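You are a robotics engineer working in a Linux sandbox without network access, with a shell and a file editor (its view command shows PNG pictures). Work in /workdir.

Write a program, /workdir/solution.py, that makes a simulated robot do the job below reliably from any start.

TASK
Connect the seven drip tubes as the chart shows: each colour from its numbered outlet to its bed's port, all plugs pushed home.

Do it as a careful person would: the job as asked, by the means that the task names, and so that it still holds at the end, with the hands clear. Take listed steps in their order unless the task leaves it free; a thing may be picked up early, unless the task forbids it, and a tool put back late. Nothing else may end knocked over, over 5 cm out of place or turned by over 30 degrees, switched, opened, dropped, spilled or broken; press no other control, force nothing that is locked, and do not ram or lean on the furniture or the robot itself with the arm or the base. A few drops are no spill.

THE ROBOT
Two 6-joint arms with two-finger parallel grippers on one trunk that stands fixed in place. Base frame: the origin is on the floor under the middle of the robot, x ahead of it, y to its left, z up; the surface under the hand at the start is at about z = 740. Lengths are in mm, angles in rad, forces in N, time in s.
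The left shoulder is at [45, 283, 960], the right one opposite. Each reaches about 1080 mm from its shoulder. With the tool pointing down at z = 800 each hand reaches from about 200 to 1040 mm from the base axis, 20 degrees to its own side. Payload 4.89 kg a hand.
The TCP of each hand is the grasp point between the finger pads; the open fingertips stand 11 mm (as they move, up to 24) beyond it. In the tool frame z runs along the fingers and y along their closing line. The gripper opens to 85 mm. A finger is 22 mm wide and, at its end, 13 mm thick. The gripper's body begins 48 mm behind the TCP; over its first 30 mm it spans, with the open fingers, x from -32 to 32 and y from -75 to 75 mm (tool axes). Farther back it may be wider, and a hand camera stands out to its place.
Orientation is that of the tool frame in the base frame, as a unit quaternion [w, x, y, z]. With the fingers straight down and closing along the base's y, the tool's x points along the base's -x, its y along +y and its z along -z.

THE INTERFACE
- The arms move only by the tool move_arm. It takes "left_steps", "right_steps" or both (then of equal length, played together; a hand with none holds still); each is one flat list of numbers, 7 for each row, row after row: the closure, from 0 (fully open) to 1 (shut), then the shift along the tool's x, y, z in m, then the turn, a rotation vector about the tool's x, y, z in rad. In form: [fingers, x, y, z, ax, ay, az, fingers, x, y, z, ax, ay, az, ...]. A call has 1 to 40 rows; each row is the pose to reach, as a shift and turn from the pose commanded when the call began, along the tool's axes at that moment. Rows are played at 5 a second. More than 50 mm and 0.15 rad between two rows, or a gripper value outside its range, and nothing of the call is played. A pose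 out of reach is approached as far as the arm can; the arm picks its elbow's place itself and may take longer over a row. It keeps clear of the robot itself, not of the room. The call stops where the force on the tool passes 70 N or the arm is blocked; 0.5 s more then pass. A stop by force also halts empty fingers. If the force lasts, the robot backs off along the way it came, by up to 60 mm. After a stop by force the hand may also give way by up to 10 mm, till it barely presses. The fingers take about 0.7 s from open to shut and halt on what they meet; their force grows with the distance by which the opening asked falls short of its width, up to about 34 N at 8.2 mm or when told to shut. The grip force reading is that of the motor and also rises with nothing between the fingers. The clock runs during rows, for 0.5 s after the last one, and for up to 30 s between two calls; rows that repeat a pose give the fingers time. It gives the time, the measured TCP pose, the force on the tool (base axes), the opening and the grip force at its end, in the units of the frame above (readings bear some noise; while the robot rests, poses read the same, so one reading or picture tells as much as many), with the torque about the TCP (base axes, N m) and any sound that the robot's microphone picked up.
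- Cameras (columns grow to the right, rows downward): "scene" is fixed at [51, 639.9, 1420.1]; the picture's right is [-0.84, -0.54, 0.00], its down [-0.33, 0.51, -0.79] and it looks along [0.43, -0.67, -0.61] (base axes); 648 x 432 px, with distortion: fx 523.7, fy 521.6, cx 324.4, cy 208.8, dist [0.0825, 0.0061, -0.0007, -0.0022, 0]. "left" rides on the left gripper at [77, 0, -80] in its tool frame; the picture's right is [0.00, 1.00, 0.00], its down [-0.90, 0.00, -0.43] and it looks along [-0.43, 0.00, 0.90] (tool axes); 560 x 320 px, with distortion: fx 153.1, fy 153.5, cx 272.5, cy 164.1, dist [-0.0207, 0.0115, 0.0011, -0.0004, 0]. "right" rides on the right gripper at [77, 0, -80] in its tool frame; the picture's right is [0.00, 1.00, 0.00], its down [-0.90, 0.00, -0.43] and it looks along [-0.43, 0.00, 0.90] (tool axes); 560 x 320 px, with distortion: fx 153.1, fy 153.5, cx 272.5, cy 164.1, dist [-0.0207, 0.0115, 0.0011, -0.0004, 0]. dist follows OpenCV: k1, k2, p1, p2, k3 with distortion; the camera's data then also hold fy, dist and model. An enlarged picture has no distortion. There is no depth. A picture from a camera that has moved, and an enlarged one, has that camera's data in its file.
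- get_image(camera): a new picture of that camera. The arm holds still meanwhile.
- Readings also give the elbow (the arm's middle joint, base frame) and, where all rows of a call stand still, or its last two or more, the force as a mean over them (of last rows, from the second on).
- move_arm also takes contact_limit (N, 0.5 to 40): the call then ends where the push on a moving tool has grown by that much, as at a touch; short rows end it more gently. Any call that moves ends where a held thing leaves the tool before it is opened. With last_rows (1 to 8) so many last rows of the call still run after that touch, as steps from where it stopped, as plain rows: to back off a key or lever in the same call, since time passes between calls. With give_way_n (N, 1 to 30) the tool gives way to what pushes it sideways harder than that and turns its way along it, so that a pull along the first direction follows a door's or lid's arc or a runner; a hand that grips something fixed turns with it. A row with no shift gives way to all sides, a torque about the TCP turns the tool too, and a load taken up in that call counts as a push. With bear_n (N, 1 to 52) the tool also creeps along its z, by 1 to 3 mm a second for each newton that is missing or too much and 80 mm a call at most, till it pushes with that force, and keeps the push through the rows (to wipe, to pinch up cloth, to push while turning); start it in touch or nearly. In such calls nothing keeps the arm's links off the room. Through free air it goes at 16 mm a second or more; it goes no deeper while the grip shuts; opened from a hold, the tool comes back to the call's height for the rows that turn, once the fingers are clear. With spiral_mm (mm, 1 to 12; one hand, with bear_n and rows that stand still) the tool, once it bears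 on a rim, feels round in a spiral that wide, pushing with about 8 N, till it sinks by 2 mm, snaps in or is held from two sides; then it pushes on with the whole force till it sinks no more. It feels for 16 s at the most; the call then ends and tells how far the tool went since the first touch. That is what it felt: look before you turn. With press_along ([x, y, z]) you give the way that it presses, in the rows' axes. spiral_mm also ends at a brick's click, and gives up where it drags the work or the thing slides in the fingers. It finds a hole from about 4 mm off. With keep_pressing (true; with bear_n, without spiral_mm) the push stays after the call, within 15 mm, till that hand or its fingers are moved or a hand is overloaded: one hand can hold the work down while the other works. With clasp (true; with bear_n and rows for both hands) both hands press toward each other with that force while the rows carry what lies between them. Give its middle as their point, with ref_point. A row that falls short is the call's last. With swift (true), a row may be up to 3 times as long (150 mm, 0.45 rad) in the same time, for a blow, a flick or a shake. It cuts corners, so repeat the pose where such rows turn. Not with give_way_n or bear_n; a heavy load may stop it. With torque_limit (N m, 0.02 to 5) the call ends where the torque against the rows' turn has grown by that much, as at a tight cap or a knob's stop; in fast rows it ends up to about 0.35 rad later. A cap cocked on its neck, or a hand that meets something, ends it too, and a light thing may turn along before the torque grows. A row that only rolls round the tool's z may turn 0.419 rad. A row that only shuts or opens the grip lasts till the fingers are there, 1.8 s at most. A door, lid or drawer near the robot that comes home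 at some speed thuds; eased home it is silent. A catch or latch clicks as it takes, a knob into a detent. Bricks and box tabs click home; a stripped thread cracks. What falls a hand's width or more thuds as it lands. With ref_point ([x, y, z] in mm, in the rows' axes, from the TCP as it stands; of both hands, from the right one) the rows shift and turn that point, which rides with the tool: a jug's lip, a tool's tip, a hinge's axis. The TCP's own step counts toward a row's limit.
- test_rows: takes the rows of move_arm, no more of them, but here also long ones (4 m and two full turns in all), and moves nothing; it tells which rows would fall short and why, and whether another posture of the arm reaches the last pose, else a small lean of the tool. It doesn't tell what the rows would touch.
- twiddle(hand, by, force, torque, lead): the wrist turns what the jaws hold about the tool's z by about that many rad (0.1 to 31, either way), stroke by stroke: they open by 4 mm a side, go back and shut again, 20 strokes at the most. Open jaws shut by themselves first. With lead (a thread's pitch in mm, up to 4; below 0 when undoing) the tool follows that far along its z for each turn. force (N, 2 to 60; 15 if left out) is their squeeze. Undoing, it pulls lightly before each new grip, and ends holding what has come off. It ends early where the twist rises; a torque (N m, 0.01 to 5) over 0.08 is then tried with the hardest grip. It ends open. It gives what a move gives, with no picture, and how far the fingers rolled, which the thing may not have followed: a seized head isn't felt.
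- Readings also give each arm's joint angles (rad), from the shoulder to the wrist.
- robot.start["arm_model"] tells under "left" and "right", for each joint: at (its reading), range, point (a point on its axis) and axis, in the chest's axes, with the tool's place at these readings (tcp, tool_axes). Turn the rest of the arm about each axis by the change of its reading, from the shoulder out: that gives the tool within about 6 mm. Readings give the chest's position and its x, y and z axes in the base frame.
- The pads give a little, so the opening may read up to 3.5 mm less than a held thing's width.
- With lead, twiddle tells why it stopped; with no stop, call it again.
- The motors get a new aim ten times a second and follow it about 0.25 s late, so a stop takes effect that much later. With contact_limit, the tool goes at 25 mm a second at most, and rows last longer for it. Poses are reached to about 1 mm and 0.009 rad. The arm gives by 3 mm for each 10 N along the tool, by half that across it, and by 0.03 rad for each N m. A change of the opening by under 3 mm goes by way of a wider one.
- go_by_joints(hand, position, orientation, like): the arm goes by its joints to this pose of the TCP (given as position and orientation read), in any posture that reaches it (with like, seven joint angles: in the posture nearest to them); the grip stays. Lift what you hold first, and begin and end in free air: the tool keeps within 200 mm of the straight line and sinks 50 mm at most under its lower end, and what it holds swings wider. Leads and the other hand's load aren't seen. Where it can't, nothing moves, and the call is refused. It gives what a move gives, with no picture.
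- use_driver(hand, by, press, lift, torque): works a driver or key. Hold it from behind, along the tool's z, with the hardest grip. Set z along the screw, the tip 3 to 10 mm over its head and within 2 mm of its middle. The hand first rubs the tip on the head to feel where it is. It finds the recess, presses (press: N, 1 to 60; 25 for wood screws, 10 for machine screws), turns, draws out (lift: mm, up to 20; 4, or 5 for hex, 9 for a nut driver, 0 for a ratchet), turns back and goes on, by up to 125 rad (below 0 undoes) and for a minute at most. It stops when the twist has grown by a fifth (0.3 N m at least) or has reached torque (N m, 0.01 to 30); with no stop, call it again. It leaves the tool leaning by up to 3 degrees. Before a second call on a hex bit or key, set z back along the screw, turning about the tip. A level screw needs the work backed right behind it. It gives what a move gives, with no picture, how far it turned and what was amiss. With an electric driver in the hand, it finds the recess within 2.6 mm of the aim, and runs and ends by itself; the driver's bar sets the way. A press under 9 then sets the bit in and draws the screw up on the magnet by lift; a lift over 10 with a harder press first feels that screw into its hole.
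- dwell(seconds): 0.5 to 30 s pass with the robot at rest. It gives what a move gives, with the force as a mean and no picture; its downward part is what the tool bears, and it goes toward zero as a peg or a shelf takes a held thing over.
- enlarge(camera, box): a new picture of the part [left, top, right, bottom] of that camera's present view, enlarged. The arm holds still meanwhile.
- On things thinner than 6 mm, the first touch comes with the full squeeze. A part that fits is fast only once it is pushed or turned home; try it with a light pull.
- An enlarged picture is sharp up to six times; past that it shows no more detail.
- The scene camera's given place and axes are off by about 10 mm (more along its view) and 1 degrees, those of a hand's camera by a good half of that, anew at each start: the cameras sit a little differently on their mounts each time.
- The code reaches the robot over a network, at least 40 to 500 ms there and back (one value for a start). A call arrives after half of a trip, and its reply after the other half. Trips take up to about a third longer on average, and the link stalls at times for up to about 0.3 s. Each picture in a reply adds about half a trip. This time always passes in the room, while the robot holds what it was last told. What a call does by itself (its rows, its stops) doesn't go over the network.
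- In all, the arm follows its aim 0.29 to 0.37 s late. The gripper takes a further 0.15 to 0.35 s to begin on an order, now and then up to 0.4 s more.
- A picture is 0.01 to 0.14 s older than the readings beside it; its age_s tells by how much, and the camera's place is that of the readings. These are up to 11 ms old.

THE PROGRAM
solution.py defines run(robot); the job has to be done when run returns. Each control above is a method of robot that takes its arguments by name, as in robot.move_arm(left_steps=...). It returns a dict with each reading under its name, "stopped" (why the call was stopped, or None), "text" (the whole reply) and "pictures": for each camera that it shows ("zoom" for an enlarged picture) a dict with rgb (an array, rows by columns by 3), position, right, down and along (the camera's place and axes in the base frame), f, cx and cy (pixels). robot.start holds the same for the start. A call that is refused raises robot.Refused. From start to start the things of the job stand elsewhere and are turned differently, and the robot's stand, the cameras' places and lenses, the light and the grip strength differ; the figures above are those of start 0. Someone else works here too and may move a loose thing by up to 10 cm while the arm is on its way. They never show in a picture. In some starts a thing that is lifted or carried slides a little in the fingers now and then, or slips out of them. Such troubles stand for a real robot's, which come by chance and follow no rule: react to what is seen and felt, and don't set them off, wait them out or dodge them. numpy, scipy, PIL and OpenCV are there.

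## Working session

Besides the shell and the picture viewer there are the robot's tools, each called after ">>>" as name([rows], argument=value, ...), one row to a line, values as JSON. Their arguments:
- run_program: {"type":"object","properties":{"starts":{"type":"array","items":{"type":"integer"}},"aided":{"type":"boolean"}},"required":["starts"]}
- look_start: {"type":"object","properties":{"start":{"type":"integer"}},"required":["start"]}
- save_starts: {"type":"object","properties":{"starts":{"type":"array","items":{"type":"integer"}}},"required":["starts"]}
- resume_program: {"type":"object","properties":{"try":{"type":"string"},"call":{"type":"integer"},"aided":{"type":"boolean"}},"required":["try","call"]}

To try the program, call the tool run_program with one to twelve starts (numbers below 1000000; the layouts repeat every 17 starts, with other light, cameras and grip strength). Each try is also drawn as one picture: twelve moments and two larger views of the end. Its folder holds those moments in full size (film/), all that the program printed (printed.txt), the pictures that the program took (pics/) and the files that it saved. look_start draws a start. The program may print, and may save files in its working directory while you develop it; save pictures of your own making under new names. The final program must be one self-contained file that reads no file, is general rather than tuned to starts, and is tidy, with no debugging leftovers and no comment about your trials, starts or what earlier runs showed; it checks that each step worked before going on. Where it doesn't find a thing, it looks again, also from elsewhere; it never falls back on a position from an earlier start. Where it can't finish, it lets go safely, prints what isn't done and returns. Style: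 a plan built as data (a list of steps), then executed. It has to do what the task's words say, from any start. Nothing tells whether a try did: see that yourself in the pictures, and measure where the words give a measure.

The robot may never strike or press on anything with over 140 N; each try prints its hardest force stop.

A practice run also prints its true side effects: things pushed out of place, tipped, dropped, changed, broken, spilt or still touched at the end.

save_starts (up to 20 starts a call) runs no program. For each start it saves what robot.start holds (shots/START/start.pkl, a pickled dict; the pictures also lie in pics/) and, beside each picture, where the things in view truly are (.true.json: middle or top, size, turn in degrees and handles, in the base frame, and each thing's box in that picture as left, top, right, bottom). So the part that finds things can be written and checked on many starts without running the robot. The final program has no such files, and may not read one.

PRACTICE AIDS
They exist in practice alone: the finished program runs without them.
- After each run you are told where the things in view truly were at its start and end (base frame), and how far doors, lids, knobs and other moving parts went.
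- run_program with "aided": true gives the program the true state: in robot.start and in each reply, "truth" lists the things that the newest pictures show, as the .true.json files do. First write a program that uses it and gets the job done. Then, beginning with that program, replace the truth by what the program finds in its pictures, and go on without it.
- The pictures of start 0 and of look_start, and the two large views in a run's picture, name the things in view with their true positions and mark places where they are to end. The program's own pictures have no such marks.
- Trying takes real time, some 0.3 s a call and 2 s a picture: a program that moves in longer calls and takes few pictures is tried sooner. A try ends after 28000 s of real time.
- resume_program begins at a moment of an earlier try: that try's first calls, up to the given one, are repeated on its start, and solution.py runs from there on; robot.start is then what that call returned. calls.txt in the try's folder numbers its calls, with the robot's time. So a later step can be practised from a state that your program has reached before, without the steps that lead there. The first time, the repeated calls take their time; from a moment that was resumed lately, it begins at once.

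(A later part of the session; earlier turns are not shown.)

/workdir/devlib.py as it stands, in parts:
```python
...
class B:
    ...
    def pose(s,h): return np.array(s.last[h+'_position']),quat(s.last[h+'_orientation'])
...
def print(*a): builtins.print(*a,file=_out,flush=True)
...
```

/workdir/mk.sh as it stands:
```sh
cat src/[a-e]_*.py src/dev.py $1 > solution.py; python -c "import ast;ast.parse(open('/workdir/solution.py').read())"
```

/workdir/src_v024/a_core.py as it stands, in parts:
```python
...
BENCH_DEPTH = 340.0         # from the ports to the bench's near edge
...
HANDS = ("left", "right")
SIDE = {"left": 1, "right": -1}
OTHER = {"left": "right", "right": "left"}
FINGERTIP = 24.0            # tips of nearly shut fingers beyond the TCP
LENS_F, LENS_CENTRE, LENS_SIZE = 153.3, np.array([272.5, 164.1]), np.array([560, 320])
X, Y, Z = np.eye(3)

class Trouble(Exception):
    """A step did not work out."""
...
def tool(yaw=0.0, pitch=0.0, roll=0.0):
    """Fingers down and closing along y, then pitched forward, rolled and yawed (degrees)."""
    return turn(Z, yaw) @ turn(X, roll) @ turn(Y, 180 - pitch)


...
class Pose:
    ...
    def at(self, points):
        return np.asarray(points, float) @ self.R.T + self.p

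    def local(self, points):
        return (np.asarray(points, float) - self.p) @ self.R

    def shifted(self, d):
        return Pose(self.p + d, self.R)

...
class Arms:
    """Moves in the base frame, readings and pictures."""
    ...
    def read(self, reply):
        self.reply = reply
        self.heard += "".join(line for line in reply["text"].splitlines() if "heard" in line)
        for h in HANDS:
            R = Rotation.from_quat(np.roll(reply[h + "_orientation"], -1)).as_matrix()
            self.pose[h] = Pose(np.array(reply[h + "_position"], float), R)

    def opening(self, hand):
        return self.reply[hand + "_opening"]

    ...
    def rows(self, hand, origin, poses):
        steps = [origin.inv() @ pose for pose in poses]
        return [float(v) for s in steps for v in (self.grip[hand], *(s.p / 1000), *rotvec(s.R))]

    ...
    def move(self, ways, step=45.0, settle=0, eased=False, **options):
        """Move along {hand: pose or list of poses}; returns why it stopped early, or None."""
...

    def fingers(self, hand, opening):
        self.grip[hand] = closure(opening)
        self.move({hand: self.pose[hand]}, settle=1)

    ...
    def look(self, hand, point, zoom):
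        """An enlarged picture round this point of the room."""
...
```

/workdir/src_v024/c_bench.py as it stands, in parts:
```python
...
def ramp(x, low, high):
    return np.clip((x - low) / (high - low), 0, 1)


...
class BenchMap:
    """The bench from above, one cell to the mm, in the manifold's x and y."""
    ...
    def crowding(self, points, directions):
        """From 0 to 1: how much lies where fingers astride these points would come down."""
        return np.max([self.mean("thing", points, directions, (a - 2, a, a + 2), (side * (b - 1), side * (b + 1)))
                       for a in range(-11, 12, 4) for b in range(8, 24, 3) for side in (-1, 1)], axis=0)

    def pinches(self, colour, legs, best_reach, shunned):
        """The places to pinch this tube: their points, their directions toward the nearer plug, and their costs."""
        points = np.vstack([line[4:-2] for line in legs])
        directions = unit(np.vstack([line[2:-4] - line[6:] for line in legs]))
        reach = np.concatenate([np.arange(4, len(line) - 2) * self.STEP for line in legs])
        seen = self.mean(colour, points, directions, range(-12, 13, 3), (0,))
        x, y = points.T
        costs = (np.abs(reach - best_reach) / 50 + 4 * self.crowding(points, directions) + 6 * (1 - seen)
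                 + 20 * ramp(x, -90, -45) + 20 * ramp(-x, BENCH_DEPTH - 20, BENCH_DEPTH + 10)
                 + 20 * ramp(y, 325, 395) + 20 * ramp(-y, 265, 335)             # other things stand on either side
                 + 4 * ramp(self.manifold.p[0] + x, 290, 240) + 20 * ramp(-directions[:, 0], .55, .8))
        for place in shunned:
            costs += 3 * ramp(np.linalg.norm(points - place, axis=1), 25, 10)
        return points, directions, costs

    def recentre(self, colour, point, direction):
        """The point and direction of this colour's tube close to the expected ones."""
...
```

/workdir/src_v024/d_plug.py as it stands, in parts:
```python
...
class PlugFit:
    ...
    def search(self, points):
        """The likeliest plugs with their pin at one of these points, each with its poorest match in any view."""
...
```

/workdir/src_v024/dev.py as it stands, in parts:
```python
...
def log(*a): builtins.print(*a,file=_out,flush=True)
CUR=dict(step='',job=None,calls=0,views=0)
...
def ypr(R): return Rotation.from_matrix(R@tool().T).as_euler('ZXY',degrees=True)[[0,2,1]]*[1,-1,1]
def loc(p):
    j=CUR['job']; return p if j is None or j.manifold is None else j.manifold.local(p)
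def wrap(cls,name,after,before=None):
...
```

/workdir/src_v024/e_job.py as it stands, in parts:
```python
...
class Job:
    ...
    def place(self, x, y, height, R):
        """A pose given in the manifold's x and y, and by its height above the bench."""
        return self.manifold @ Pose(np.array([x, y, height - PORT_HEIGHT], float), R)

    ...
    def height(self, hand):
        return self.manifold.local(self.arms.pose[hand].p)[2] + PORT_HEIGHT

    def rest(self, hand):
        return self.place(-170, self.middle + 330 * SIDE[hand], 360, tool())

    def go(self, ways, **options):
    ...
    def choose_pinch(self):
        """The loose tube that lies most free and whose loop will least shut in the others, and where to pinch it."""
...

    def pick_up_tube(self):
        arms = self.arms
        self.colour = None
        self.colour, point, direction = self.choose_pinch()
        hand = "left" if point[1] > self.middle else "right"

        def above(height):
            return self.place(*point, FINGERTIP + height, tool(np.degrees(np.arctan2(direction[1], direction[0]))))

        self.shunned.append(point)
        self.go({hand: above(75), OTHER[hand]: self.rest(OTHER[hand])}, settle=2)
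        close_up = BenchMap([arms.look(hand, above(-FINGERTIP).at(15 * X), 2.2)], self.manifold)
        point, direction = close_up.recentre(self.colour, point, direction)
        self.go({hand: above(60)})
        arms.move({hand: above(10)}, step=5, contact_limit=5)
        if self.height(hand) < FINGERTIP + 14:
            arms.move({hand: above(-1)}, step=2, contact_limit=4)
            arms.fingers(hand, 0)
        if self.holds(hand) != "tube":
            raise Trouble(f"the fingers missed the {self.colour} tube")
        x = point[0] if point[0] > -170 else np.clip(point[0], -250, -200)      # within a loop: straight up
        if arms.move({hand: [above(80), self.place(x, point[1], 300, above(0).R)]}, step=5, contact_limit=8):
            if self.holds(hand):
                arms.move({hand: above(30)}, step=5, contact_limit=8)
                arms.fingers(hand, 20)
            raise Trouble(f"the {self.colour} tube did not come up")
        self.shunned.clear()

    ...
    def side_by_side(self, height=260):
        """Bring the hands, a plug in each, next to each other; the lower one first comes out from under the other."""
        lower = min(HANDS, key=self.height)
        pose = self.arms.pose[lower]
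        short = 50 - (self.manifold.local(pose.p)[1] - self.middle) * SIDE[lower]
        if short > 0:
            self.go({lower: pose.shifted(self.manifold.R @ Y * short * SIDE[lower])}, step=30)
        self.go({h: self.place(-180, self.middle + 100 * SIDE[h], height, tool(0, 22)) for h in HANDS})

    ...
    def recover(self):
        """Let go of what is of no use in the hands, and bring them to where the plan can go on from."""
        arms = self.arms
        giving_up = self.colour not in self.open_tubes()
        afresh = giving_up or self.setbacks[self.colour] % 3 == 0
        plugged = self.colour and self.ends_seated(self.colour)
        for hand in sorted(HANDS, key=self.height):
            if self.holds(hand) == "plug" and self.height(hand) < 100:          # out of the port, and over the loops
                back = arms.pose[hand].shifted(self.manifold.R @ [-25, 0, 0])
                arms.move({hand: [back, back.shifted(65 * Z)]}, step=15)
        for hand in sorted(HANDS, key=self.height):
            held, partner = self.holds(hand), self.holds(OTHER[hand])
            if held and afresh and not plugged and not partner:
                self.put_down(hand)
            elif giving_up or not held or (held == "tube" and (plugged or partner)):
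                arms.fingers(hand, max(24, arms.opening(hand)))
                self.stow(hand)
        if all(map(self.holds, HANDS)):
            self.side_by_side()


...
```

```bash
cd /workdir && cut -c1-900 runs/025_start21/out.txt
```

```text
  #1 t=2.1 l [ 369.1  330.7 1099.5] err [-0.9  0.7 -0.5] 0.3 F [0.3, -0.2, 0.0] op 85.4  
  #1 t=2.1 r [ 368.9 -330.3 1099.2] err [-1.1 -0.3 -0.8] 0.4 F [0.2, 0.2, -0.1] op 85.2  
right 288 -315 22 0 {'stopped': None, 'text': "right hand would fall short: row 3 (row 3: the arm would meet the robot's body; short by 69.0 mm and 0.0 rad; no clear posture reaches the last pose from here; it does with the tool turned by [-0.244, 0.105, 0.0] rad about the base axes)", 'right hand would fall short': "row 3 (row 3: the arm would meet the robot's body; short by 69.0 mm and 0.0 rad; no clear posture reaches the last pose from here; it does with the tool turned by [-0.244, 0.105, 0.0] rad about the base axes)"}
right 400 -315 22 0 {'stopped': None, 'text': 'every row is in reach', 'every row is in reach': ''}
right 288 -315 22 -20 {'stopped': None, 'text': 'every row is in reach', 'every row is in reach': ''}
right 288 -315 -158 0 {'stopped': None, 'text': "right hand would fall short: row 3 (row 3: the arm would meet the robot's body; short by 68.0 mm and 0.0 rad; no clear posture reaches the last pose from here; it does with the tool turned by [0.244, -0.105, 0.0] rad about the base axes)", 'right hand would fall short': "row 3 (row 3: the arm would meet the robot's body; short by 68.0 mm and 0.0 rad; no clear posture reaches the last pose from here; it does with the tool turned by [0.244, -0.105, 0.0] rad about the base axes)"}
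left 288 -315 22 0 {'stopped': None, 'text': 'left hand would fall short: row 1, 2, 3 (row 1: the arm would meet the other arm; short by 61.0 mm and 0.035 rad; another posture of the arm reaches the last pose)', 'left hand would fall short': 'row 1, 2, 3 (row 1: the arm would meet the other arm; short by 61.0 mm and 0.035 rad; another posture of the arm reaches the last pose)'}
yaw 0 pitch 0
-100 [(220, 'every row is in reach'), (260, 'every row is in reach'), (300, 'every row is in reach'), (340, 'every row is in reach')]
-200 [(220, 'right hand would fall short:'), (260, 'every row is in reach'), (300, 'every row is in reach'), (340, 'every row is in reach')]
-300 [(220, 'right hand would fall short:'), (260, 'right hand would fall short:'), (300, 'right hand would fall short:'), (340, 'every row is in reach')]
-400 [(220, 'right hand would fall short:'), (260, 'right hand would fall short:'), (300, 'right hand would fall short:'), (340, 'right hand would fall short:')]
yaw 45 pitch 0
-100 [(220, 'every row is in reach'), (260, 'every row is in reach'), (300, 'every row is in reach'), (340, 'every row is in reach')]
-200 [(220, 'right hand would fall short:'), (260, 'every row is in reach'), (300, 'every row is in reach'), (340, 'every row is in reach')]
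-300 [(220, 'right hand would fall short:'), (260, 'right hand would fall short:'), (300, 'right hand would fall short:'), (340, 'every row is in reach')]
-400 [(220, 'right hand would fall short:'), (260, 'right hand would fall short:'), (300, 'right hand would fall short:'), (340, 'right hand would fall short:')]
yaw -45 pitch 0
-100 [(220, 'every row is in reach'), (260, 'every row is in reach'), (300, 'every row is in reach'), (340, 'every row is in reach')]
-200 [(220, 'right hand would fall short:'), (260, 'every row is in reach'), (300, 'every row is in reach'), (340, 'every row is in reach')]
-300 [(220, 'right hand would fall short:'), (260, 'right hand would fall short:'), (300, 'right hand would fall short:'), (340, 'every row is in reach')]
-400 [(220, 'right hand would fall short:'), (260, 'right hand would fall short:'), (300, 'right hand would fall short:'), (340, 'right hand would fall short:')]
yaw 90 pitch 0
-100 [(220, 'right hand would fall short:'), (260, 'every row is in reach'), (300, 'every row is in reach'), (340, 'every row is in reach')]
-200 [(220, 'right hand would fall short:'), (260, 'every row is in reach'), (300, 'every row is in reach'), (340, 'every row is in reach')]
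-300 [(220, 'right hand would fall short:'), (260, 'right hand would fall short:'), (300, 'right hand would fall short:'), (340, 'every row is in reach')]
-400 [(220, 'right hand would fall short:'), (260, 'right hand would fall short:'), (300, 'right hand would fall short:'), (340, 'right hand would fall short:')]
yaw -90 pitch 0
-100 [(220, 'right hand would fall short:'), (260, 'every row is in reach'), (300, 'every row is in reach'), (340, 'every row is in reach')]
-200 [(220, 'right hand would fall short:'), (260, 'every row is in reach'), (300, 'every row is in reach'), (340, 'every row is in reach')]
-300 [(220, 'right hand would fall short:'), (260, 'right hand would fall short:'), (300, 'right hand would fall short:'), (340, 'every row is in reach')]
-400 [(220, 'right hand would fall short:'), (260, 'right hand would fall short:'), (300, 'right hand would fall short:'), (340, 'right hand would fall short:')]
yaw 180 pitch 0
-100 [(220, 'every row is in reach'), (260, 'every row is in reach'), (300, 'every row is in reach'), (340, 'every row is in reach')]
-200 [(220, 'right hand would fall short:'), (260, 'every row is in reach'), (300, 'every row is in reach'), (340, 'every row is in reach')]
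-300 [(220, 'right hand would fall short:'), (260, 'right hand would fall short:'), (300, 'right hand would fall short:'), (340, 'right hand would fall short:')]
-400 [(220, 'right hand would fall short:'), (260, 'right hand would fall short:'), (300, 'right hand would fall short:'), (340, 'right hand would fall short:')]
yaw 0 pitch -15
-100 [(220, 'every row is in reach'), (260, 'every row is in reach'), (300, 'every row is in reach'), (340, 'every row is in reach')]
-200 [(220, 'every row is in reach'), (260, 'every row is in reach'), (300, 'every row is in reach'), (340, 'every row is in reach')]
-300 [(220, 'right hand would fall short:'), (260, 'every row is in reach'), (300, 'every row is in reach'), (340, 'every row is in reach')]
-400 [(220, 'right hand would fall short:'), (260, 'right hand would fall short:'), (300, 'every row is in reach'), (340, 'every row is in reach')]
yaw 0 pitch -25
-100 [(220, 'every row is in reach'), (260, 'every row is in reach'), (300, 'every row is in reach'), (340, 'every row is in reach')]
-200 [(220, 'every row is in reach'), (260, 'every row is in reach'), (300, 'every row is in reach'), (340, 'every row is in reach')]
-300 [(220, 'every row is in reach'), (260, 'every row is in reach'), (300, 'every row is in reach'), (340, 'every row is in reach')]
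-400 [(220, 'right hand would fall short:'), (260, 'every row is in reach'), (300, 'every row is in reach'), (340, 'every row is in reach')]
```

```bash
cd /workdir && sed -n 84,96p runs/024_start32/out.txt | cut -c1-200; python - <<'EOF'
import re,glob,numpy as np
for f in sorted(glob.glob('runs/024_*/out.txt')):
    E=[];step=''
    big=[]
    for l in open(f):
        if l.startswith('=='): step=l.split()[1]
        m=re.search(r'#(\d+) t=\S+ (\w) \[.*?\] err \[(.*?)\] (\S+) F \[.*?\] op (\S+) (.*)',l)
        if m and 'stopped' not in m[6] and 'touch' not in m[6]:
            e=np.array(m[3].split(),float);E.append(np.linalg.norm(e))
            if E[-1]>4.5: big.append((step[:6],m[1],m[2],round(E[-1],1)))
    print(f,np.round(np.percentile(E,[50,90,99]),1),big[:25])
EOF
```

```text
  #83 t=153.7 l [ -51.  -114.4   15.7] err [-3.1  2.5  1.2] 0.3 F [0.1, 0.8, -0.1] op 14.1  
  #84 t=155.5 l [ -41.6 -118.2   14.6] err [ 0.3 -1.3  0.1] 0.3 F [0.1, 0.9, -1.4] op 14.1  
  view 36 l err [ 0.28 -1.4   0.18] [ 0.13 -0.12  0.25]
  #86 t=159.2 l [ -30.6 -117.1   14. ] err [ 0.3 -0.2 -0.5] 0.5 F [-4.6, -1.2, -2.2] op 14.1  
  #87 t=161.8 l [ -21.3 -117.1   14.2] err [-3.4 -0.2 -0.3] 0.6 F [-11.7, -0.4, -2.0] op 14.1  heard: snap
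  view 37 l err [-3.29 -0.32 -0.27] [-0.13  0.47 -0.33]
  #89 t=164.4 l [ -21.3 -117.1   14.2] err [-0.1  0.1 -0. ] 0.2 F [-0.8, 0.0, 0.6] op 24.1  
  #90 t=166.3 l [ -64.2 -117.2   79.2] err [ 1.7 -0.2 -0.3] 0.5 F [-0.4, 0.1, -0.9] op 24.1  
== pick_up_tube () white call 90 cpu 22
  #91 t=169.5 l [-153.4  233.7  310.5] err [-0.3 -1.3  2.7] 0.4 F [0.3, -0.6, -0.3] op 17.0  
  #91 t=169.5 r [-153.6 -146.9  309.6] err [-0.5 -1.9  1.8] 0.2 F [0.9, 0.7, -0.1] op 17.1  
   option red 2 cov 0 cost 0.0 [-139.3  219. ]
   option blue 2 cov 0 cost 0.6 [-131.5   -9.1]
runs/024_start18/out.txt [2.  3.8 5.2] [('locate', '4', 'r', np.float64(5.4)), ('plug_i', '79', 'l', np.float64(4.5)), ('plug_i', '93', 'r', np.float64(4.9)), ('plug_i', '148', 'r', np.float64(6.0)), ('take_p', '190', 'l', np.float64(4.8)), ('plug_i', '211', 'l', np.float64(5.1)), ('plug_i', '274', 'r', np.float64(4.8)), ('take_p', '308', 'l', np.float64(4.6)), ('plug_i', '351', 'r', np.float64(5.2)), ('plug_i', '399', 'r', np.float64(4.7)), ('plug_i', '406', 'r', np.float64(5.5)), ('pick_u', '423', 'r', np.float64(5.0)), ('take_p', '436', 'l', np.float64(4.7)), ('check_', '487', 'l', np.float64(5.2))]
runs/024_start20/out.txt [1.6 3.4 4.8] [('take_p', '61', 'r', np.float64(5.3)), ('take_p', '139', 'r', np.float64(4.7)), ('plug_i', '214', 'l', np.float64(4.6)), ('plug_i', '217', 'l', np.float64(5.1)), ('plug_i', '355', 'l', np.float64(4.7)), ('pick_u', '367', 'r', np.float64(4.9)), ('pick_u', '372', 'r', np.float64(4.9)), ('plug_i', '452', 'l', np.float64(4.5)), ('plug_i', '529', 'l', np.float64(4.7))]
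runs/024_start21/out.txt [ 1.2  3.2 38.9] [('plug_i', '90', 'r', np.float64(5.2)), ('plug_i', '279', 'r', np.float64(4.6)), ('plug_i', '328', 'r', np.float64(4.5)), ('plug_i', '331', 'r', np.float64(5.5)), ('plug_i', '342', 'l', np.float64(5.6)), ('pick_u', '350', 'r', np.float64(12.5)), ('pick_u', '351', 'r', np.float64(62.5)), ('plug_i', '407', 'r', np.float64(5.7)), ('pick_u', '427', 'r', np.float64(46.8)), ('pick_u', '437', 'r', np.float64(12.0)), ('pick_u', '439', 'r', np.float64(27.7)), ('pick_u', '449', 'r', np.float64(23.3)), ('pick_u', '459', 'r', np.float64(36.4)), ('pick_u', '472', 'r', np.float64(50.3)), ('pick_u', '485', 'r', np.float64(48.1)), ('pick_u', '495', 'r', np.float64(8.2)), ('pick_u', '497', 'r', np.float64(25.2)), ('pick_u', '507', 'r', np.float64(12.3)), ('pick_u', '509', 'r', np.float64(29.2))]
runs/024_start23/out.txt [1.7 3.7 5.8] [('pick_u', '28', 'r', np.float64(4.8)), ('plug_i', '79', 'r', np.float64(5.8)), ('pick_u', '96', 'l', np.float64(5.9)), ('plug_i', '142', 'l', np.float64(4.7)), ('plug_i', '265', 'r', np.float64(5.5)), ('plug_i', '268', 'r', np.float64(6.4)), ('plug_i', '279', 'l', np.float64(4.7)), ('plug_i', '345', 'r', np.float64(4.6)), ('pick_u', '351', 'r', np.float64(4.9)), ('plug_i', '411', 'r', np.float64(4.5)), ('plug_i', '466', 'r', np.float64(6.3)), ('plug_i', '477', 'l', np.float64(5.3)), ('check_', '478', 'r', np.float64(4.7)), ('check_', '485', 'r', np.float64(5.8))]
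runs/024_start24/out.txt [1.5 3.5 5.1] [('plug_i', '125', 'l', np.float64(4.7)), ('plug_i', '136', 'r', np.float64(5.2)), ('plug_i', '188', 'r', np.float64(5.1)), ('plug_i', '199', 'l', np.float64(4.7)), ('pick_u', '205', 'r', np.float64(4.6)), ('plug_i', '251', 'l', np.float64(5.1)), ('plug_i', '262', 'r', np.float64(5.1)), ('take_p', '355', 'l', np.float64(5.1)), ('plug_i', '452', 'l', np.float64(5.0)), ('plug_i', '463', 'r', np.float64(5.4)), ('plug_i', '516', 'l', np.float64(4.7))]
runs/024_start27/out.txt [1.6 3.5 5. ] [('pick_u', '91', 'r', np.float64(4.6)), ('plug_i', '142', 'l', np.float64(4.5)), ('plug_i', '205', 'l', np.float64(5.7)), ('plug_i', '268', 'l', np.float64(5.1)), ('plug_i', '331', 'r', np.float64(5.1)), ('plug_i', '405', 'l', np.float64(4.9)), ('plug_i', '457', 'r', np.float64(5.1))]
runs/024_start32/out.txt [2.  4.3 6.4] [('pick_u', '28', 'r', np.float64(4.9)), ('take_p', '50', 'l', np.float64(4.6)), ('take_p', '55', 'r', np.float64(7.1)), ('pick_u', '96', 'l', np.float64(8.2)), ('pick_u', '96', 'r', np.float64(4.5)), ('pick_u', '99', 'l', np.float64(5.0)), ('recove', '101', 'l', np.float64(4.6)), ('take_p', '131', 'r', np.float64(5.0)), ('take_p', '138', 'r', np.float64(4.9)), ('plug_i', '166', 'l', np.float64(6.3)), ('take_p', '190', 'r', np.float64(4.5)), ('plug_i', '218', 'l', np.float64(6.5)), ('take_p', '262', 'l', np.float64(4.5)), ('plug_i', '294', 'r', np.float64(6.0)), ('plug_i', '297', 'r', np.float64(6.6)), ('pick_u', '298', 'r', np.float64(6.2)), ('pick_u', '303', 'l', np.float64(5.1)), ('take_p', '318', 'r', np.float64(5.0)), ('take_p', '325', 'l', np.float64(4.6)), ('take_p', '328', 'l', np.float64(5.2)), ('pick_u', '361', 'l', np.float64(5.0)), ('pick_u', '361', 'r', np.float64(4.7)), ('pick_u', '366', 'l', np.float64(5.4)), ('take_p',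 '451', 'r', np.float64(5.2)), ('take_p', '460', 'r', np.float64(5.0))]
runs/024_start33/out.txt [1.7 3.7 5.5] [('take_p', '58', 'l', np.float64(6.4)), ('plug_i', '138', 'r', np.float64(4.5)), ('plug_i', '145', 'r', np.float64(4.6)), ('plug_i', '156', 'l', np.float64(5.2)), ('plug_i', '208', 'r', np.float64(5.0)), ('take_p', '256', 'l', np.float64(4.5)), ('plug_i', '290', 'r', np.float64(4.6)), ('pick_u', '296', 'r', np.float64(5.5)), ('plug_i', '345', 'r', np.float64(5.2)), ('take_p', '384', 'l', np.float64(5.5)), ('plug_i', '408', 'l', np.float64(4.5)), ('plug_i', '485', 'r', np.float64(5.9)), ('check_', '489', 'r', np.float64(7.5))]
```

```bash
cd /workdir && for s in 32 18 23; do grep -A5 "recentre" runs/024_start$s/out.txt | awk 'NR%7==4 || NR%7==5' | cut -c1-170; done
```

```text
  #37 t=46.9 r [-156.2  -80.8  -25.4] err [0.  0.5 1.6] 0.3 F [-0.4, 0.2, 0.8] op 16.5 stopped in row 6 (right hand): the force on the tool changed by as much as was aske
  #38 t=48.5 r [-156.2  -80.8  -25.3] err [0.  0.  0.1] 0.0 F [-0.6, 0.1, 0.3] op 5.5  
!! TROUBLE the fingers missed the red tube
== recover () red call 99 cpu 25
  #113 t=201.5 r [-170.8 -267.5  -25.4] err [-0.9 -1.9  1.6] 0.3 F [0.8, -0.1, -0.5] op 17.1 stopped in row 7 (right hand): the force on the tool changed by as much as wa
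  #114 t=203.1 r [-170.8 -267.4  -25.3] err [0.  0.1 0.1] 0.0 F [0.3, -0.3, 0.3] op 5.0  
  #176 t=337.4 l [-145.6  153.8  -25.5] err [ 0.4 -0.4  1.5] 0.2 F [-0.3, -0.6, 0.9] op 16.8 stopped in row 6 (left hand): the force on the tool changed by as much as was
  #177 t=339.2 l [-145.7  153.7  -25.4] err [-0.1 -0.1  0.1] 0.0 F [0.3, 0.8, 0.7] op 5.3  
  #239 t=471.6 l [-283.9  263.5  -25.2] err [-0.3 -0.2  1.8] 0.3 F [0.1, 0.3, 0.5] op 16.5 stopped in row 6 (left hand): the force on the tool changed by as much as was a
  #240 t=473.3 l [-283.9  263.5  -25.2] err [0. 0. 0.] 0.1 F [-1.0, 0.3, 0.6] op 5.4  
  #307 t=615.0 l [-193.3  242.6  -25.5] err [ 0.2 -1.3  1.5] 0.2 F [0.4, -0.9, 3.0] op 17.2  
  #308 t=616.8 l [-193.   242.3  -25.5] err [ 0.3 -0.3  0. ] 0.2 F [-0.4, -0.3, 3.1] op 5.1  
  #370 t=753.7 r [-233.3 -195.4  -25.7] err [0.5 0.1 1.3] 0.3 F [0.4, 0.1, 0.6] op 17.1 stopped in row 7 (right hand): the force on the tool changed by as much as was ask
  #371 t=755.7 r [-233.3 -195.3  -25.6] err [0.  0.1 0.1] 0.0 F [0.8, -0.6, 0.7] op 5.2  
  #433 t=893.1 r [-189.5  -22.1  -25.7] err [1.7 0.9 1.3] 0.2 F [0.5, -0.3, 0.1] op 16.3 stopped in row 6 (right hand): the force on the tool changed by as much as was as
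  #434 t=894.7 r [-189.5  -22.1  -25.7] err [0. 0. 0.] 0.0 F [0.3, 0.0, 0.3] op 5.7  
  #37 t=46.4 l [-139.9  109.9  -25.1] err [ 0.4 -1.1  1.9] 0.2 F [0.2, 0.1, 1.6] op 16.9 stopped in row 6 (left hand): the force on the tool changed by as much as was ask
  #38 t=48.0 l [-140.   109.9  -25.1] err [-0.1  0.   0. ] 0.0 F [0.4, -0.1, 0.4] op 5.7  
  #103 t=180.5 r [-153.4 -197.2  -25.2] err [-0.4 -0.6  1.8] 0.1 F [-0.5, 0.3, 0.2] op 16.5 stopped in row 6 (right hand): the force on the tool changed by as much as was
  #104 t=182.1 r [-153.4 -197.3  -25.2] err [ 0.  -0.1  0. ] 0.0 F [0.1, -0.3, 0.4] op 4.7  
  #169 t=316.2 l [-177.9  270.4  -25.3] err [0.2 0.3 1.7] 0.2 F [0.1, 0.3, 0.6] op 16.6 stopped in row 6 (left hand): the force on the tool changed by as much as was aske
  #170 t=317.7 l [-177.8  270.4  -25. ] err [0.1 0.  0.3] 0.0 F [1.0, 0.0, 1.3] op 5.8  
  #232 t=450.3 r [-309.5 -212.4  -25. ] err [ 1.  -0.2  2. ] 0.3 F [-0.1, -0.6, 0.6] op 16.2 stopped in row 7 (right hand): the force on the tool changed by as much as wa
  #233 t=451.9 r [-309.5 -212.3  -24.9] err [0.  0.1 0.1] 0.0 F [-0.8, 0.2, 0.7] op 5.6  
  #295 t=587.2 r [-214.4   -1.3  -25. ] err [-0.1 -0.1  2. ] 0.2 F [0.7, 0.7, 0.4] op 16.4 stopped in row 6 (right hand): the force on the tool changed by as much as was 
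  #296 t=588.7 r [-214.4   -1.3  -25. ] err [0. 0. 0.] 0.0 F [0.2, 0.1, 0.2] op 5.4  
  #361 t=725.5 r [-228.7  -96.7  -25.2] err [-0.5  0.1  1.8] 0.2 F [0.0, 0.6, 1.3] op 16.9 stopped in row 6 (right hand): the force on the tool changed by as much as was 
  #362 t=727.3 r [-228.6  -96.7  -25.1] err [0.1 0.  0.1] 0.0 F [-0.7, 0.3, 0.9] op 5.7  
  #427 t=865.3 r [-175.8  -62.5  -25.2] err [0.1 0.6 1.8] 0.5 F [0.3, -0.8, 0.5] op 16.4 stopped in row 6 (right hand): the force on the tool changed by as much as was as
  #428 t=867.3 r [-175.9  -62.5  -25.2] err [-0.1  0.   0. ] 0.0 F [-0.4, -0.2, -0.1] op 5.2  
  #37 t=58.1 r [-121.8 -218.   -25.3] err [0.8 0.2 1.7] 0.4 F [0.7, 1.0, 0.9] op 17.0 stopped in row 6 (right hand): the force on the tool changed by as much as was asked
  #38 t=60.2 r [-121.8 -218.   -25.2] err [0.  0.  0.1] 0.0 F [0.1, -0.4, -0.5] op 5.7  
  #100 t=208.6 l [-292.7  200.4  -25.4] err [-0.3  0.   1.6] 0.1 F [0.0, -0.1, -0.1] op 16.3 stopped in row 5 (left hand): the force on the tool changed by as much as was
  #101 t=210.4 l [-292.7  200.3  -25.4] err [ 0.  -0.1  0. ] 0.1 F [-0.1, -0.1, 0.2] op 5.1  
  #163 t=361.6 l [-214.4  170.   -25.5] err [ 1.2 -0.5  1.5] 0.5 F [0.6, -0.2, 0.7] op 17.1 stopped in row 7 (left hand): the force on the tool changed by as much as was 
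  #164 t=363.4 l [-214.4  170.   -25.4] err [0.  0.  0.1] 0.0 F [0.3, 0.0, -0.4] op 5.5  
  #226 t=514.5 r [-285.9 -220.4  -25.3] err [-0.5 -0.   1.7] 0.5 F [0.5, 0.1, 0.3] op 16.2 stopped in row 6 (right hand): the force on the tool changed by as much as was 
  #227 t=516.3 r [-286.9 -220.8  -25.3] err [-1.  -0.4  0. ] 0.0 F [-0.7, 0.1, 0.3] op 5.8  
  #289 t=668.5 l [-168.8   -3.4  -19.7] err [ 0.  -0.2  7.3] 0.4 F [-0.7, -0.9, 1.6] op 16.4 stopped in row 5 (left hand): the force on the tool changed by as much as was
  #290 t=670.2 l [-168.7   -3.3  -19.4] err [0.1 0.1 0.3] 0.2 F [0.1, -0.5, 1.8] op 5.4  
  #355 t=827.5 l [-203.2   62.4  -25.3] err [-0.2 -0.   1.7] 0.3 F [0.3, 0.5, -0.2] op 16.3 stopped in row 5 (left hand): the force on the tool changed by as much as was 
  #356 t=829.7 l [-203.2   62.5  -25.3] err [0.  0.1 0. ] 0.0 F [0.1, 0.3, 0.7] op 5.3  
  #421 t=985.9 r [-213.3 -201.2  -25.4] err [0.8 0.8 1.6] 0.2 F [-0.3, 0.9, 0.5] op 16.3 stopped in row 6 (right hand): the force on the tool changed by as much as was as
  #422 t=987.9 r [-213.3 -201.3  -25.3] err [ 0.  -0.1  0.1] 0.1 F [0.0, -0.6, 0.4] op 5.7  
```

```bash
cd /workdir && python - <<'EOF'
import re
def sub(path, old, new):
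    s=open(path).read(); assert s.count(old)==1,(path,old[:60],s.count(old)); open(path,'w').write(s.replace(old,new))
A='src/a_core.py';C='src/c_bench.py';E='src/e_job.py'
sub(A,'''FINGERTIP = 24.0            # tips of nearly shut fingers beyond the TCP
''','''FINGERTIP = 24.0            # tips of nearly shut fingers beyond the TCP
FINGER_WIDTH = 22.0
''')
sub(A,'''    def fingers(self, hand, opening):
''','''    def can_reach(self, goals):
        steps = {h + "_steps": self.rows(h, self.pose[h], [goal]) for h, goal in goals.items()}
        return "fall short" not in self.robot.test_rows(**steps)["text"]

    def fingers(self, hand, opening):
''')
sub(C,'''        x, y = points.T
        costs = (np.abs(reach - best_reach) / 50 + 4 * self.crowding(points, directions) + 6 * (1 - seen)
                 + 20 * ramp(x, -90, -45) + 20 * ramp(-x, BENCH_DEPTH - 20, BENCH_DEPTH + 10)
                 + 20 * ramp(y, 325, 395) + 20 * ramp(-y, 265, 335)             # other things stand on either side
                 + 4 * ramp(self.manifold.p[0] + x, 290, 240) + 20 * ramp(-directions[:, 0], .55, .8))
''','''        x, y = points.T
        ahead, aside, _ = self.manifold.at(np.c_[points, 0 * x]).T
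        costs = (np.abs(reach - best_reach) / 50 + 4 * self.crowding(points, directions) + 6 * (1 - seen)
                 + 20 * ramp(x, -90, -45) + 20 * ramp(-x, BENCH_DEPTH - 20, BENCH_DEPTH + 10)
                 + 20 * ramp(y, 325, 395) + 20 * ramp(-y, 265, 335)             # other things stand on either side
                 + 4 * ramp(ahead - .6 * np.maximum(np.abs(aside), 200), 170, 20)       # cramped by the robot's body
                 + 20 * ramp(-directions[:, 0], .55, .8))
''')
sub(E,'''    def pick_up_tube(self):
        arms = self.arms
        self.colour = None
        self.colour, point, direction = self.choose_pinch()
        hand = "left" if point[1] > self.middle else "right"

        def above(height):
            return self.place(*point, FINGERTIP + height, tool(np.degrees(np.arctan2(direction[1], direction[0]))))

        self.shunned.append(point)
        self.go({hand: above(75), OTHER[hand]: self.rest(OTHER[hand])}, settle=2)
        close_up = BenchMap([arms.look(hand, above(-FINGERTIP).at(15 * X), 2.2)], self.manifold)
        point, direction = close_up.recentre(self.colour, point, direction)
        self.go({hand: above(60)})
        arms.move({hand: above(10)}, step=5, contact_limit=5)
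        if self.height(hand) < FINGERTIP + 14:
            arms.move({hand: above(-1)}, step=2, contact_limit=4)
            arms.fingers(hand, 0)
''','''    def pick_up_tube(self):
        arms = self.arms
        self.colour = None
        self.colour, point, direction = self.choose_pinch()
        hand = "left" if point[1] > self.middle else "right"
        out_of_the_way = {OTHER[hand]: self.rest(OTHER[hand])}

        def above(gap):
            """The fingers astride the tube and leaning along it, this far short of the bench."""
            R = tool(np.degrees(np.arctan2(direction[1], direction[0])), lean)
            down = self.place(*point, FINGER_WIDTH / 2 * abs(np.sin(np.radians(lean))), R)
            return down.shifted(-(FINGERTIP + gap) * down.R[:, 2])

        self.shunned.append(point)
        for lean in (0, -10, 10, -20, 20, -30):         # close to the robot, the wrist has to keep off its body
            if arms.can_reach({hand: above(-5).shifted(-15 * X), **out_of_the_way}):
                break
        else:
            raise Trouble(f"the {self.colour} tube is out of reach there")
        self.go({hand: above(75), **out_of_the_way}, settle=2)
        close_up = BenchMap([arms.look(hand, above(-FINGERTIP).at(15 * X), 2.2)], self.manifold)
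        point, direction = close_up.recentre(self.colour, point, direction)
        self.go({hand: above(60)})
        if not arms.move({hand: above(12)}, step=5, contact_limit=5):
            arms.move({hand: above(-4)}, step=2, contact_limit=4)
            arms.fingers(hand, 0)
''')
sub(E,'''        short = 50 - (self.manifold.local(pose.p)[1] - self.middle) * SIDE[lower]
''','''        short = 120 - (pose.p - self.arms.pose[OTHER[lower]].p)[1] * SIDE[lower]
''')
sub(E,'''                arms.move({hand: [back, back.shifted(65 * Z)]}, step=15)
''','''                arms.move({hand: [back, back.shifted(65 * Z)]}, step=15)
        if all(arms.grip[h] == 1 and arms.opening(h) > 3.5 for h in HANDS) and not all(map(self.has_plug, HANDS)):
            self.side_by_side(430)                      # an end that is let go shall hang free
''')
sub(E,'''not all(map(self.has_plug, HANDS)):''','''set(map(self.holds, HANDS)) != {"plug"}:''')
EOF
grep -n "def recover" -A26 src/e_job.py; grep -n "_read\b\|test_rows" src/dev.py
```

```text
395:    def recover(self):
396-        """Let go of what is of no use in the hands, and bring them to where the plan can go on from."""
397-        arms = self.arms
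398-        giving_up = self.colour not in self.open_tubes()
399-        afresh = giving_up or self.setbacks[self.colour] % 3 == 0
400-        plugged = self.colour and self.ends_seated(self.colour)
401-        for hand in sorted(HANDS, key=self.height):
402-            if self.holds(hand) == "plug" and self.height(hand) < 100:          # out of the port, and over the loops
403-                back = arms.pose[hand].shifted(self.manifold.R @ [-25, 0, 0])
404-                arms.move({hand: [back, back.shifted(65 * Z)]}, step=15)
405-        if all(arms.grip[h] == 1 and arms.opening(h) > 3.5 for h in HANDS) and set(map(self.holds, HANDS)) != {"plug"}:
406-            self.side_by_side(430)                      # an end that is let go shall hang free
407-        for hand in sorted(HANDS, key=self.height):
408-            held, partner = self.holds(hand), self.holds(OTHER[hand])
409-            if held and afresh and not plugged and not partner:
410-                self.put_down(hand)
411-            elif giving_up or not held or (held == "tube" and (plugged or partner)):
412-                arms.fingers(hand, max(24, arms.opening(hand)))
413-                self.stow(hand)
414-        if all(map(self.holds, HANDS)):
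415-            self.side_by_side()
416-
417-
418-# ---------------------------------------------------------------- the plan
419-TUBE_STEPS = [("pick_up_tube",), ("take_plug",), ("take_plug",), ("plug_in", "bed"), ("plug_in", "outlet")]
420-MOST_SETBACKS = 40
421-
23:def _read(A,r,reply):
26:wrap(Arms,'read',_read)
```

```bash
cd /workdir && cat >> src/dev.py <<'EOF'
def _cr(A,r,goals):
    CUR['calls']+=1; log('  reach',r,[(h[0],loc(g.p),ypr(g.R)) for h,g in goals.items()][0])
wrap(Arms,'can_reach',_cr)
EOF
cat > lean_test.py <<'EOF'

_ot=Job.open_tubes
Job.open_tubes=lambda j:[c for c in _ot(j) if c in ('purple','yellow')]
_can=Arms.can_reach
def _forced(A,goals):
    face=CUR['job'].manifold.p[0]
    if face<560: return _can(A,goals)
    g=list(goals.values())[0]
    lean=np.degrees(np.arcsin(-g.R[2,0]))
    want={'purple':30,'yellow':20}[CUR['job'].colour]
    return abs(abs(lean)-want)<2 and _can(A,goals)
Arms.can_reach=_forced
EOF
sh mk.sh lean_test.py
```

```text
(no output)
```

>>> run_program(starts=[21,4,24,20])

```text
start 21: the program ran to its end; ended at 312 s after 161 calls; force stops 0; side effects: none; picture: runs/026_start21/film.png
truly, at the start (base frame, mm): red drip tube middle [409.0, 183.0, 744.0]; red plug middle [504.0, 147.0, 747.0], turned -97.0 degrees; red plug middle [510.0, 195.0, 747.0], turned -97.0 degrees; blue drip tube middle [422.0, -193.0, 744.0]; blue plug middle [516.0, -151.0, 747.0], turned -52.0 degrees; blue plug middle [479.0, -106.0, 747.0], turned -47.0 degrees; yellow drip tube middle [237.0, 234.0, 744.0]; yellow plug middle [315.0, 166.0, 747.0], turned -116.0 degrees; yellow plug middle [340.0, 225.0, 747.0], turned -110.0 degrees; green drip tube middle [424.0, 72.0, 744.0]; green plug middle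 [522.0, 45.0, 747.0], turned -92.0 degrees; green plug middle [524.0, 93.0, 747.0], turned -92.0 degrees; orange drip tube middle [402.0, -259.0, 746.0]; orange plug middle [488.0, -308.0, 748.0], turned -133.0 degrees; orange plug middle [470.0, -334.0, 747.0], turned -125.0 degrees; purple drip tube middle [249.0, -361.0, 744.0]
truly, at the end (base frame, mm): red drip tube middle [409.0, 183.0, 744.0]; red plug middle [504.0, 147.0, 747.0], turned -97.0 degrees; red plug middle [510.0, 195.0, 747.0], turned -97.0 degrees; blue drip tube middle [422.0, -193.0, 744.0]; blue plug middle [516.0, -151.0, 747.0], turned -52.0 degrees; blue plug middle [479.0, -106.0, 747.0], turned -47.0 degrees; yellow drip tube middle [445.0, 53.0, 789.0]; yellow plug middle [533.0, 145.0, 790.0], turned 91.0 degrees; yellow plug middle [534.0, -40.0, 790.0], turned 90.0 degrees; green drip tube middle [424.0, 72.0, 744.0]; green plug middle [522.0, 45.0, 747.0], turned -92.0 degrees; green plug middle [524.0, 93.0, 747.0], turned -92.0 degrees; orange drip tube middle [402.0, -259.0, 746.0]; orange plug middle [488.0, -308.0, 748.0], turned -133.0 degrees; orange plug middle [470.0, -334.0, 747.0], turned -125.0 degrees; purple drip tube middle [445.0, -253.0, 789.0]
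Not done: the red tube from outlet 1 to ROSES.
Not done: the blue tube from outlet 2 to FERNS.
Not done: the green tube from outlet 4 to HERBS.
Not done: the orange tube from outlet 5 to LAWN.
Not done: the white tube from outlet 7 to POTS.

start 4: the program ran to its end; ended at 335 s after 161 calls; force stops 0; side effects: none; picture: runs/026_start4/film.png
truly, at the start (base frame, mm): red drip tube middle [409.0, 183.0, 744.0]; red plug middle [504.0, 147.0, 747.0], turned -97.0 degrees; red plug middle [510.0, 195.0, 747.0], turned -97.0 degrees; blue drip tube middle [422.0, -193.0, 744.0]; blue plug middle [516.0, -151.0, 747.0], turned -52.0 degrees; blue plug middle [479.0, -106.0, 747.0], turned -47.0 degrees; yellow drip tube middle [237.0, 234.0, 744.0]; yellow plug middle [315.0, 166.0, 747.0], turned -116.0 degrees; yellow plug middle [340.0, 225.0, 747.0], turned -110.0 degrees; green drip tube middle [424.0, 72.0, 744.0]; green plug middle [522.0, 45.0, 747.0], turned -92.0 degrees; green plug middle [524.0, 93.0, 747.0], turned -92.0 degrees; orange drip tube middle [402.0, -259.0, 746.0]; orange plug middle [488.0, -308.0, 748.0], turned -133.0 degrees; orange plug middle [470.0, -334.0, 747.0], turned -125.0 degrees; purple drip tube middle [249.0, -361.0, 744.0]
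truly, at the end (base frame, mm): red drip tube middle [409.0, 183.0, 744.0]; red plug middle [504.0, 147.0, 747.0], turned -97.0 degrees; red plug middle [510.0, 195.0, 747.0], turned -97.0 degrees; blue drip tube middle [422.0, -193.0, 744.0]; blue plug middle [516.0, -151.0, 747.0], turned -52.0 degrees; blue plug middle [479.0, -106.0, 747.0], turned -47.0 degrees; yellow drip tube middle [445.0, 53.0, 781.0]; yellow plug middle [534.0, -40.0, 790.0], turned -90.0 degrees; yellow plug middle [533.0, 145.0, 790.0], turned -89.0 degrees; green drip tube middle [424.0, 72.0, 744.0]; green plug middle [522.0, 45.0, 747.0], turned -92.0 degrees; green plug middle [524.0, 93.0, 747.0], turned -92.0 degrees; orange drip tube middle [402.0, -259.0, 746.0]; orange plug middle [488.0, -308.0, 748.0], turned -133.0 degrees; orange plug middle [470.0, -334.0, 747.0], turned -125.0 degrees; purple drip tube middle [445.0, -252.0, 789.0]
Not done: the red tube from outlet 1 to ROSES.
Not done: the blue tube from outlet 2 to FERNS.
Not done: the green tube from outlet 4 to HERBS.
Not done: the orange tube from outlet 5 to LAWN.
Not done: the white tube from outlet 7 to POTS.

start 24: the program ran to its end; ended at 306 s after 160 calls; force stops 0; side effects: none; picture: runs/026_start24/film.png
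truly, at the start (base frame, mm): red drip tube middle [474.0, 198.0, 751.0]; red plug middle [554.0, 136.0, 747.0], turned -113.0 degrees; red plug middle [573.0, 180.0, 747.0], turned -113.0 degrees; blue drip tube middle [444.0, 5.0, 744.0]; blue plug middle [545.0, 10.0, 747.0], turned -74.0 degrees; blue plug middle [532.0, 56.0, 747.0], turned -74.0 degrees; yellow drip tube middle [322.0, 210.0, 744.0]; yellow plug middle [423.0, 225.0, 747.0], turned -68.0 degrees; yellow plug middle [405.0, 269.0, 747.0], turned -68.0 degrees; green drip tube middle [393.0, 181.0, 744.0]; green plug middle [467.0, 153.0, 747.0], turned -125.0 degrees; green plug middle [495.0, 192.0, 747.0], turned -125.0 degrees; orange drip tube middle [475.0, -207.0, 750.0]; orange plug middle [567.0, -248.0, 747.0], turned -127.0 degrees; orange plug middle [538.0, -286.0, 748.0], turned -127.0 degrees; purple drip tube middle [370.0, -323.0, 744.0]
truly, at the end (base frame, mm): red drip tube middle [474.0, 200.0, 746.0]; red plug middle [552.0, 136.0, 748.0], turned -114.0 degrees; red plug middle [572.0, 180.0, 747.0], turned -115.0 degrees; blue drip tube middle [444.0, 5.0, 744.0]; blue plug middle [545.0, 10.0, 747.0], turned -74.0 degrees; blue plug middle [532.0, 56.0, 747.0], turned -74.0 degrees; yellow drip tube middle [495.0, 103.0, 782.0]; yellow plug middle [583.0, 10.0, 790.0], turned -91.0 degrees; yellow plug middle [583.0, 195.0, 790.0], turned -89.0 degrees; green drip tube middle [393.0, 181.0, 744.0]; green plug middle [467.0, 152.0, 747.0], turned -126.0 degrees; green plug middle [495.0, 192.0, 747.0], turned -124.0 degrees; orange drip tube middle [475.0, -207.0, 750.0]; orange plug middle [567.0, -248.0, 747.0], turned -127.0 degrees; orange plug middle [538.0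, -286.0, 748.0], turned -128.0 degrees; purple drip tube middle [495.0, -204.0, 791.0]
Not done: the red tube from outlet 1 to ROSES.
Not done: the blue tube from outlet 2 to FERNS.
Not done: the green tube from outlet 4 to HERBS.
Not done: the orange tube from outlet 5 to LAWN.
Not done: the white tube from outlet 7 to POTS.

start 20: the program ran to its end; ended at 313 s after 160 calls; force stops 0; side effects: none; picture: runs/026_start20/film.png
truly, at the start (base frame, mm): red drip tube middle [450.0, 127.0, 744.0]; red plug middle [530.0, 58.0, 747.0], turned -102.0 degrees; red plug middle [539.0, 105.0, 747.0], turned -101.0 degrees; blue drip tube middle [336.0, 32.0, 744.0]; blue plug middle [408.0, -43.0, 752.0], turned -122.0 degrees; blue plug middle [437.0, 13.0, 747.0], turned -116.0 degrees; yellow drip tube middle [388.0, 259.0, 744.0]; yellow plug middle [480.0, 216.0, 747.0], turned -101.0 degrees; yellow plug middle [490.0, 263.0, 747.0], turned -101.0 degrees; green drip tube middle [450.0, 250.0, 755.0]; green plug middle [401.0, 167.0, 752.0], turned -41.0 degrees; green plug middle [424.0, 158.0, 753.0], turned -7.0 degrees; orange drip tube middle [471.0, -194.0, 744.0]; orange plug middle [535.0, -114.0, 747.0], turned -53.0 degrees; orange plug middle [563.0, -152.0, 747.0], turned -52.0 degrees; purple drip tube middle [364.0, -245.0, 745.0]
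truly, at the end (base frame, mm): red drip tube middle [450.0, 127.0, 744.0]; red plug middle [530.0, 58.0, 747.0], turned -101.0 degrees; red plug middle [539.0, 105.0, 747.0], turned -101.0 degrees; blue drip tube middle [336.0, 32.0, 744.0]; blue plug middle [408.0, -43.0, 752.0], turned -122.0 degrees; blue plug middle [437.0, 13.0, 747.0], turned -116.0 degrees; yellow drip tube middle [495.0, 103.0, 788.0]; yellow plug middle [583.0, 195.0, 790.0], turned 91.0 degrees; yellow plug middle [583.0, 10.0, 790.0], turned 90.0 degrees; green drip tube middle [497.0, 210.0, 748.0]; green plug middle [407.0, 175.0, 754.0], turned -79.0 degrees; green plug middle [419.0, 155.0, 750.0], turned -44.0 degrees; orange drip tube middle [471.0, -194.0, 744.0]; orange plug middle [535.0, -114.0, 747.0], turned -53.0 degrees; orange plug middle [563.0, -152.0, 747.0], turned -52.0 degrees; purple drip tube middle [495.0, -204.0, 783.0]
Not done: the red tube from outlet 1 to ROSES.
Not done: the blue tube from outlet 2 to FERNS.
Not done: the green tube from outlet 4 to HERBS.
Not done: the orange tube from outlet 5 to LAWN.
Not done: the white tube from outlet 7 to POTS.
```

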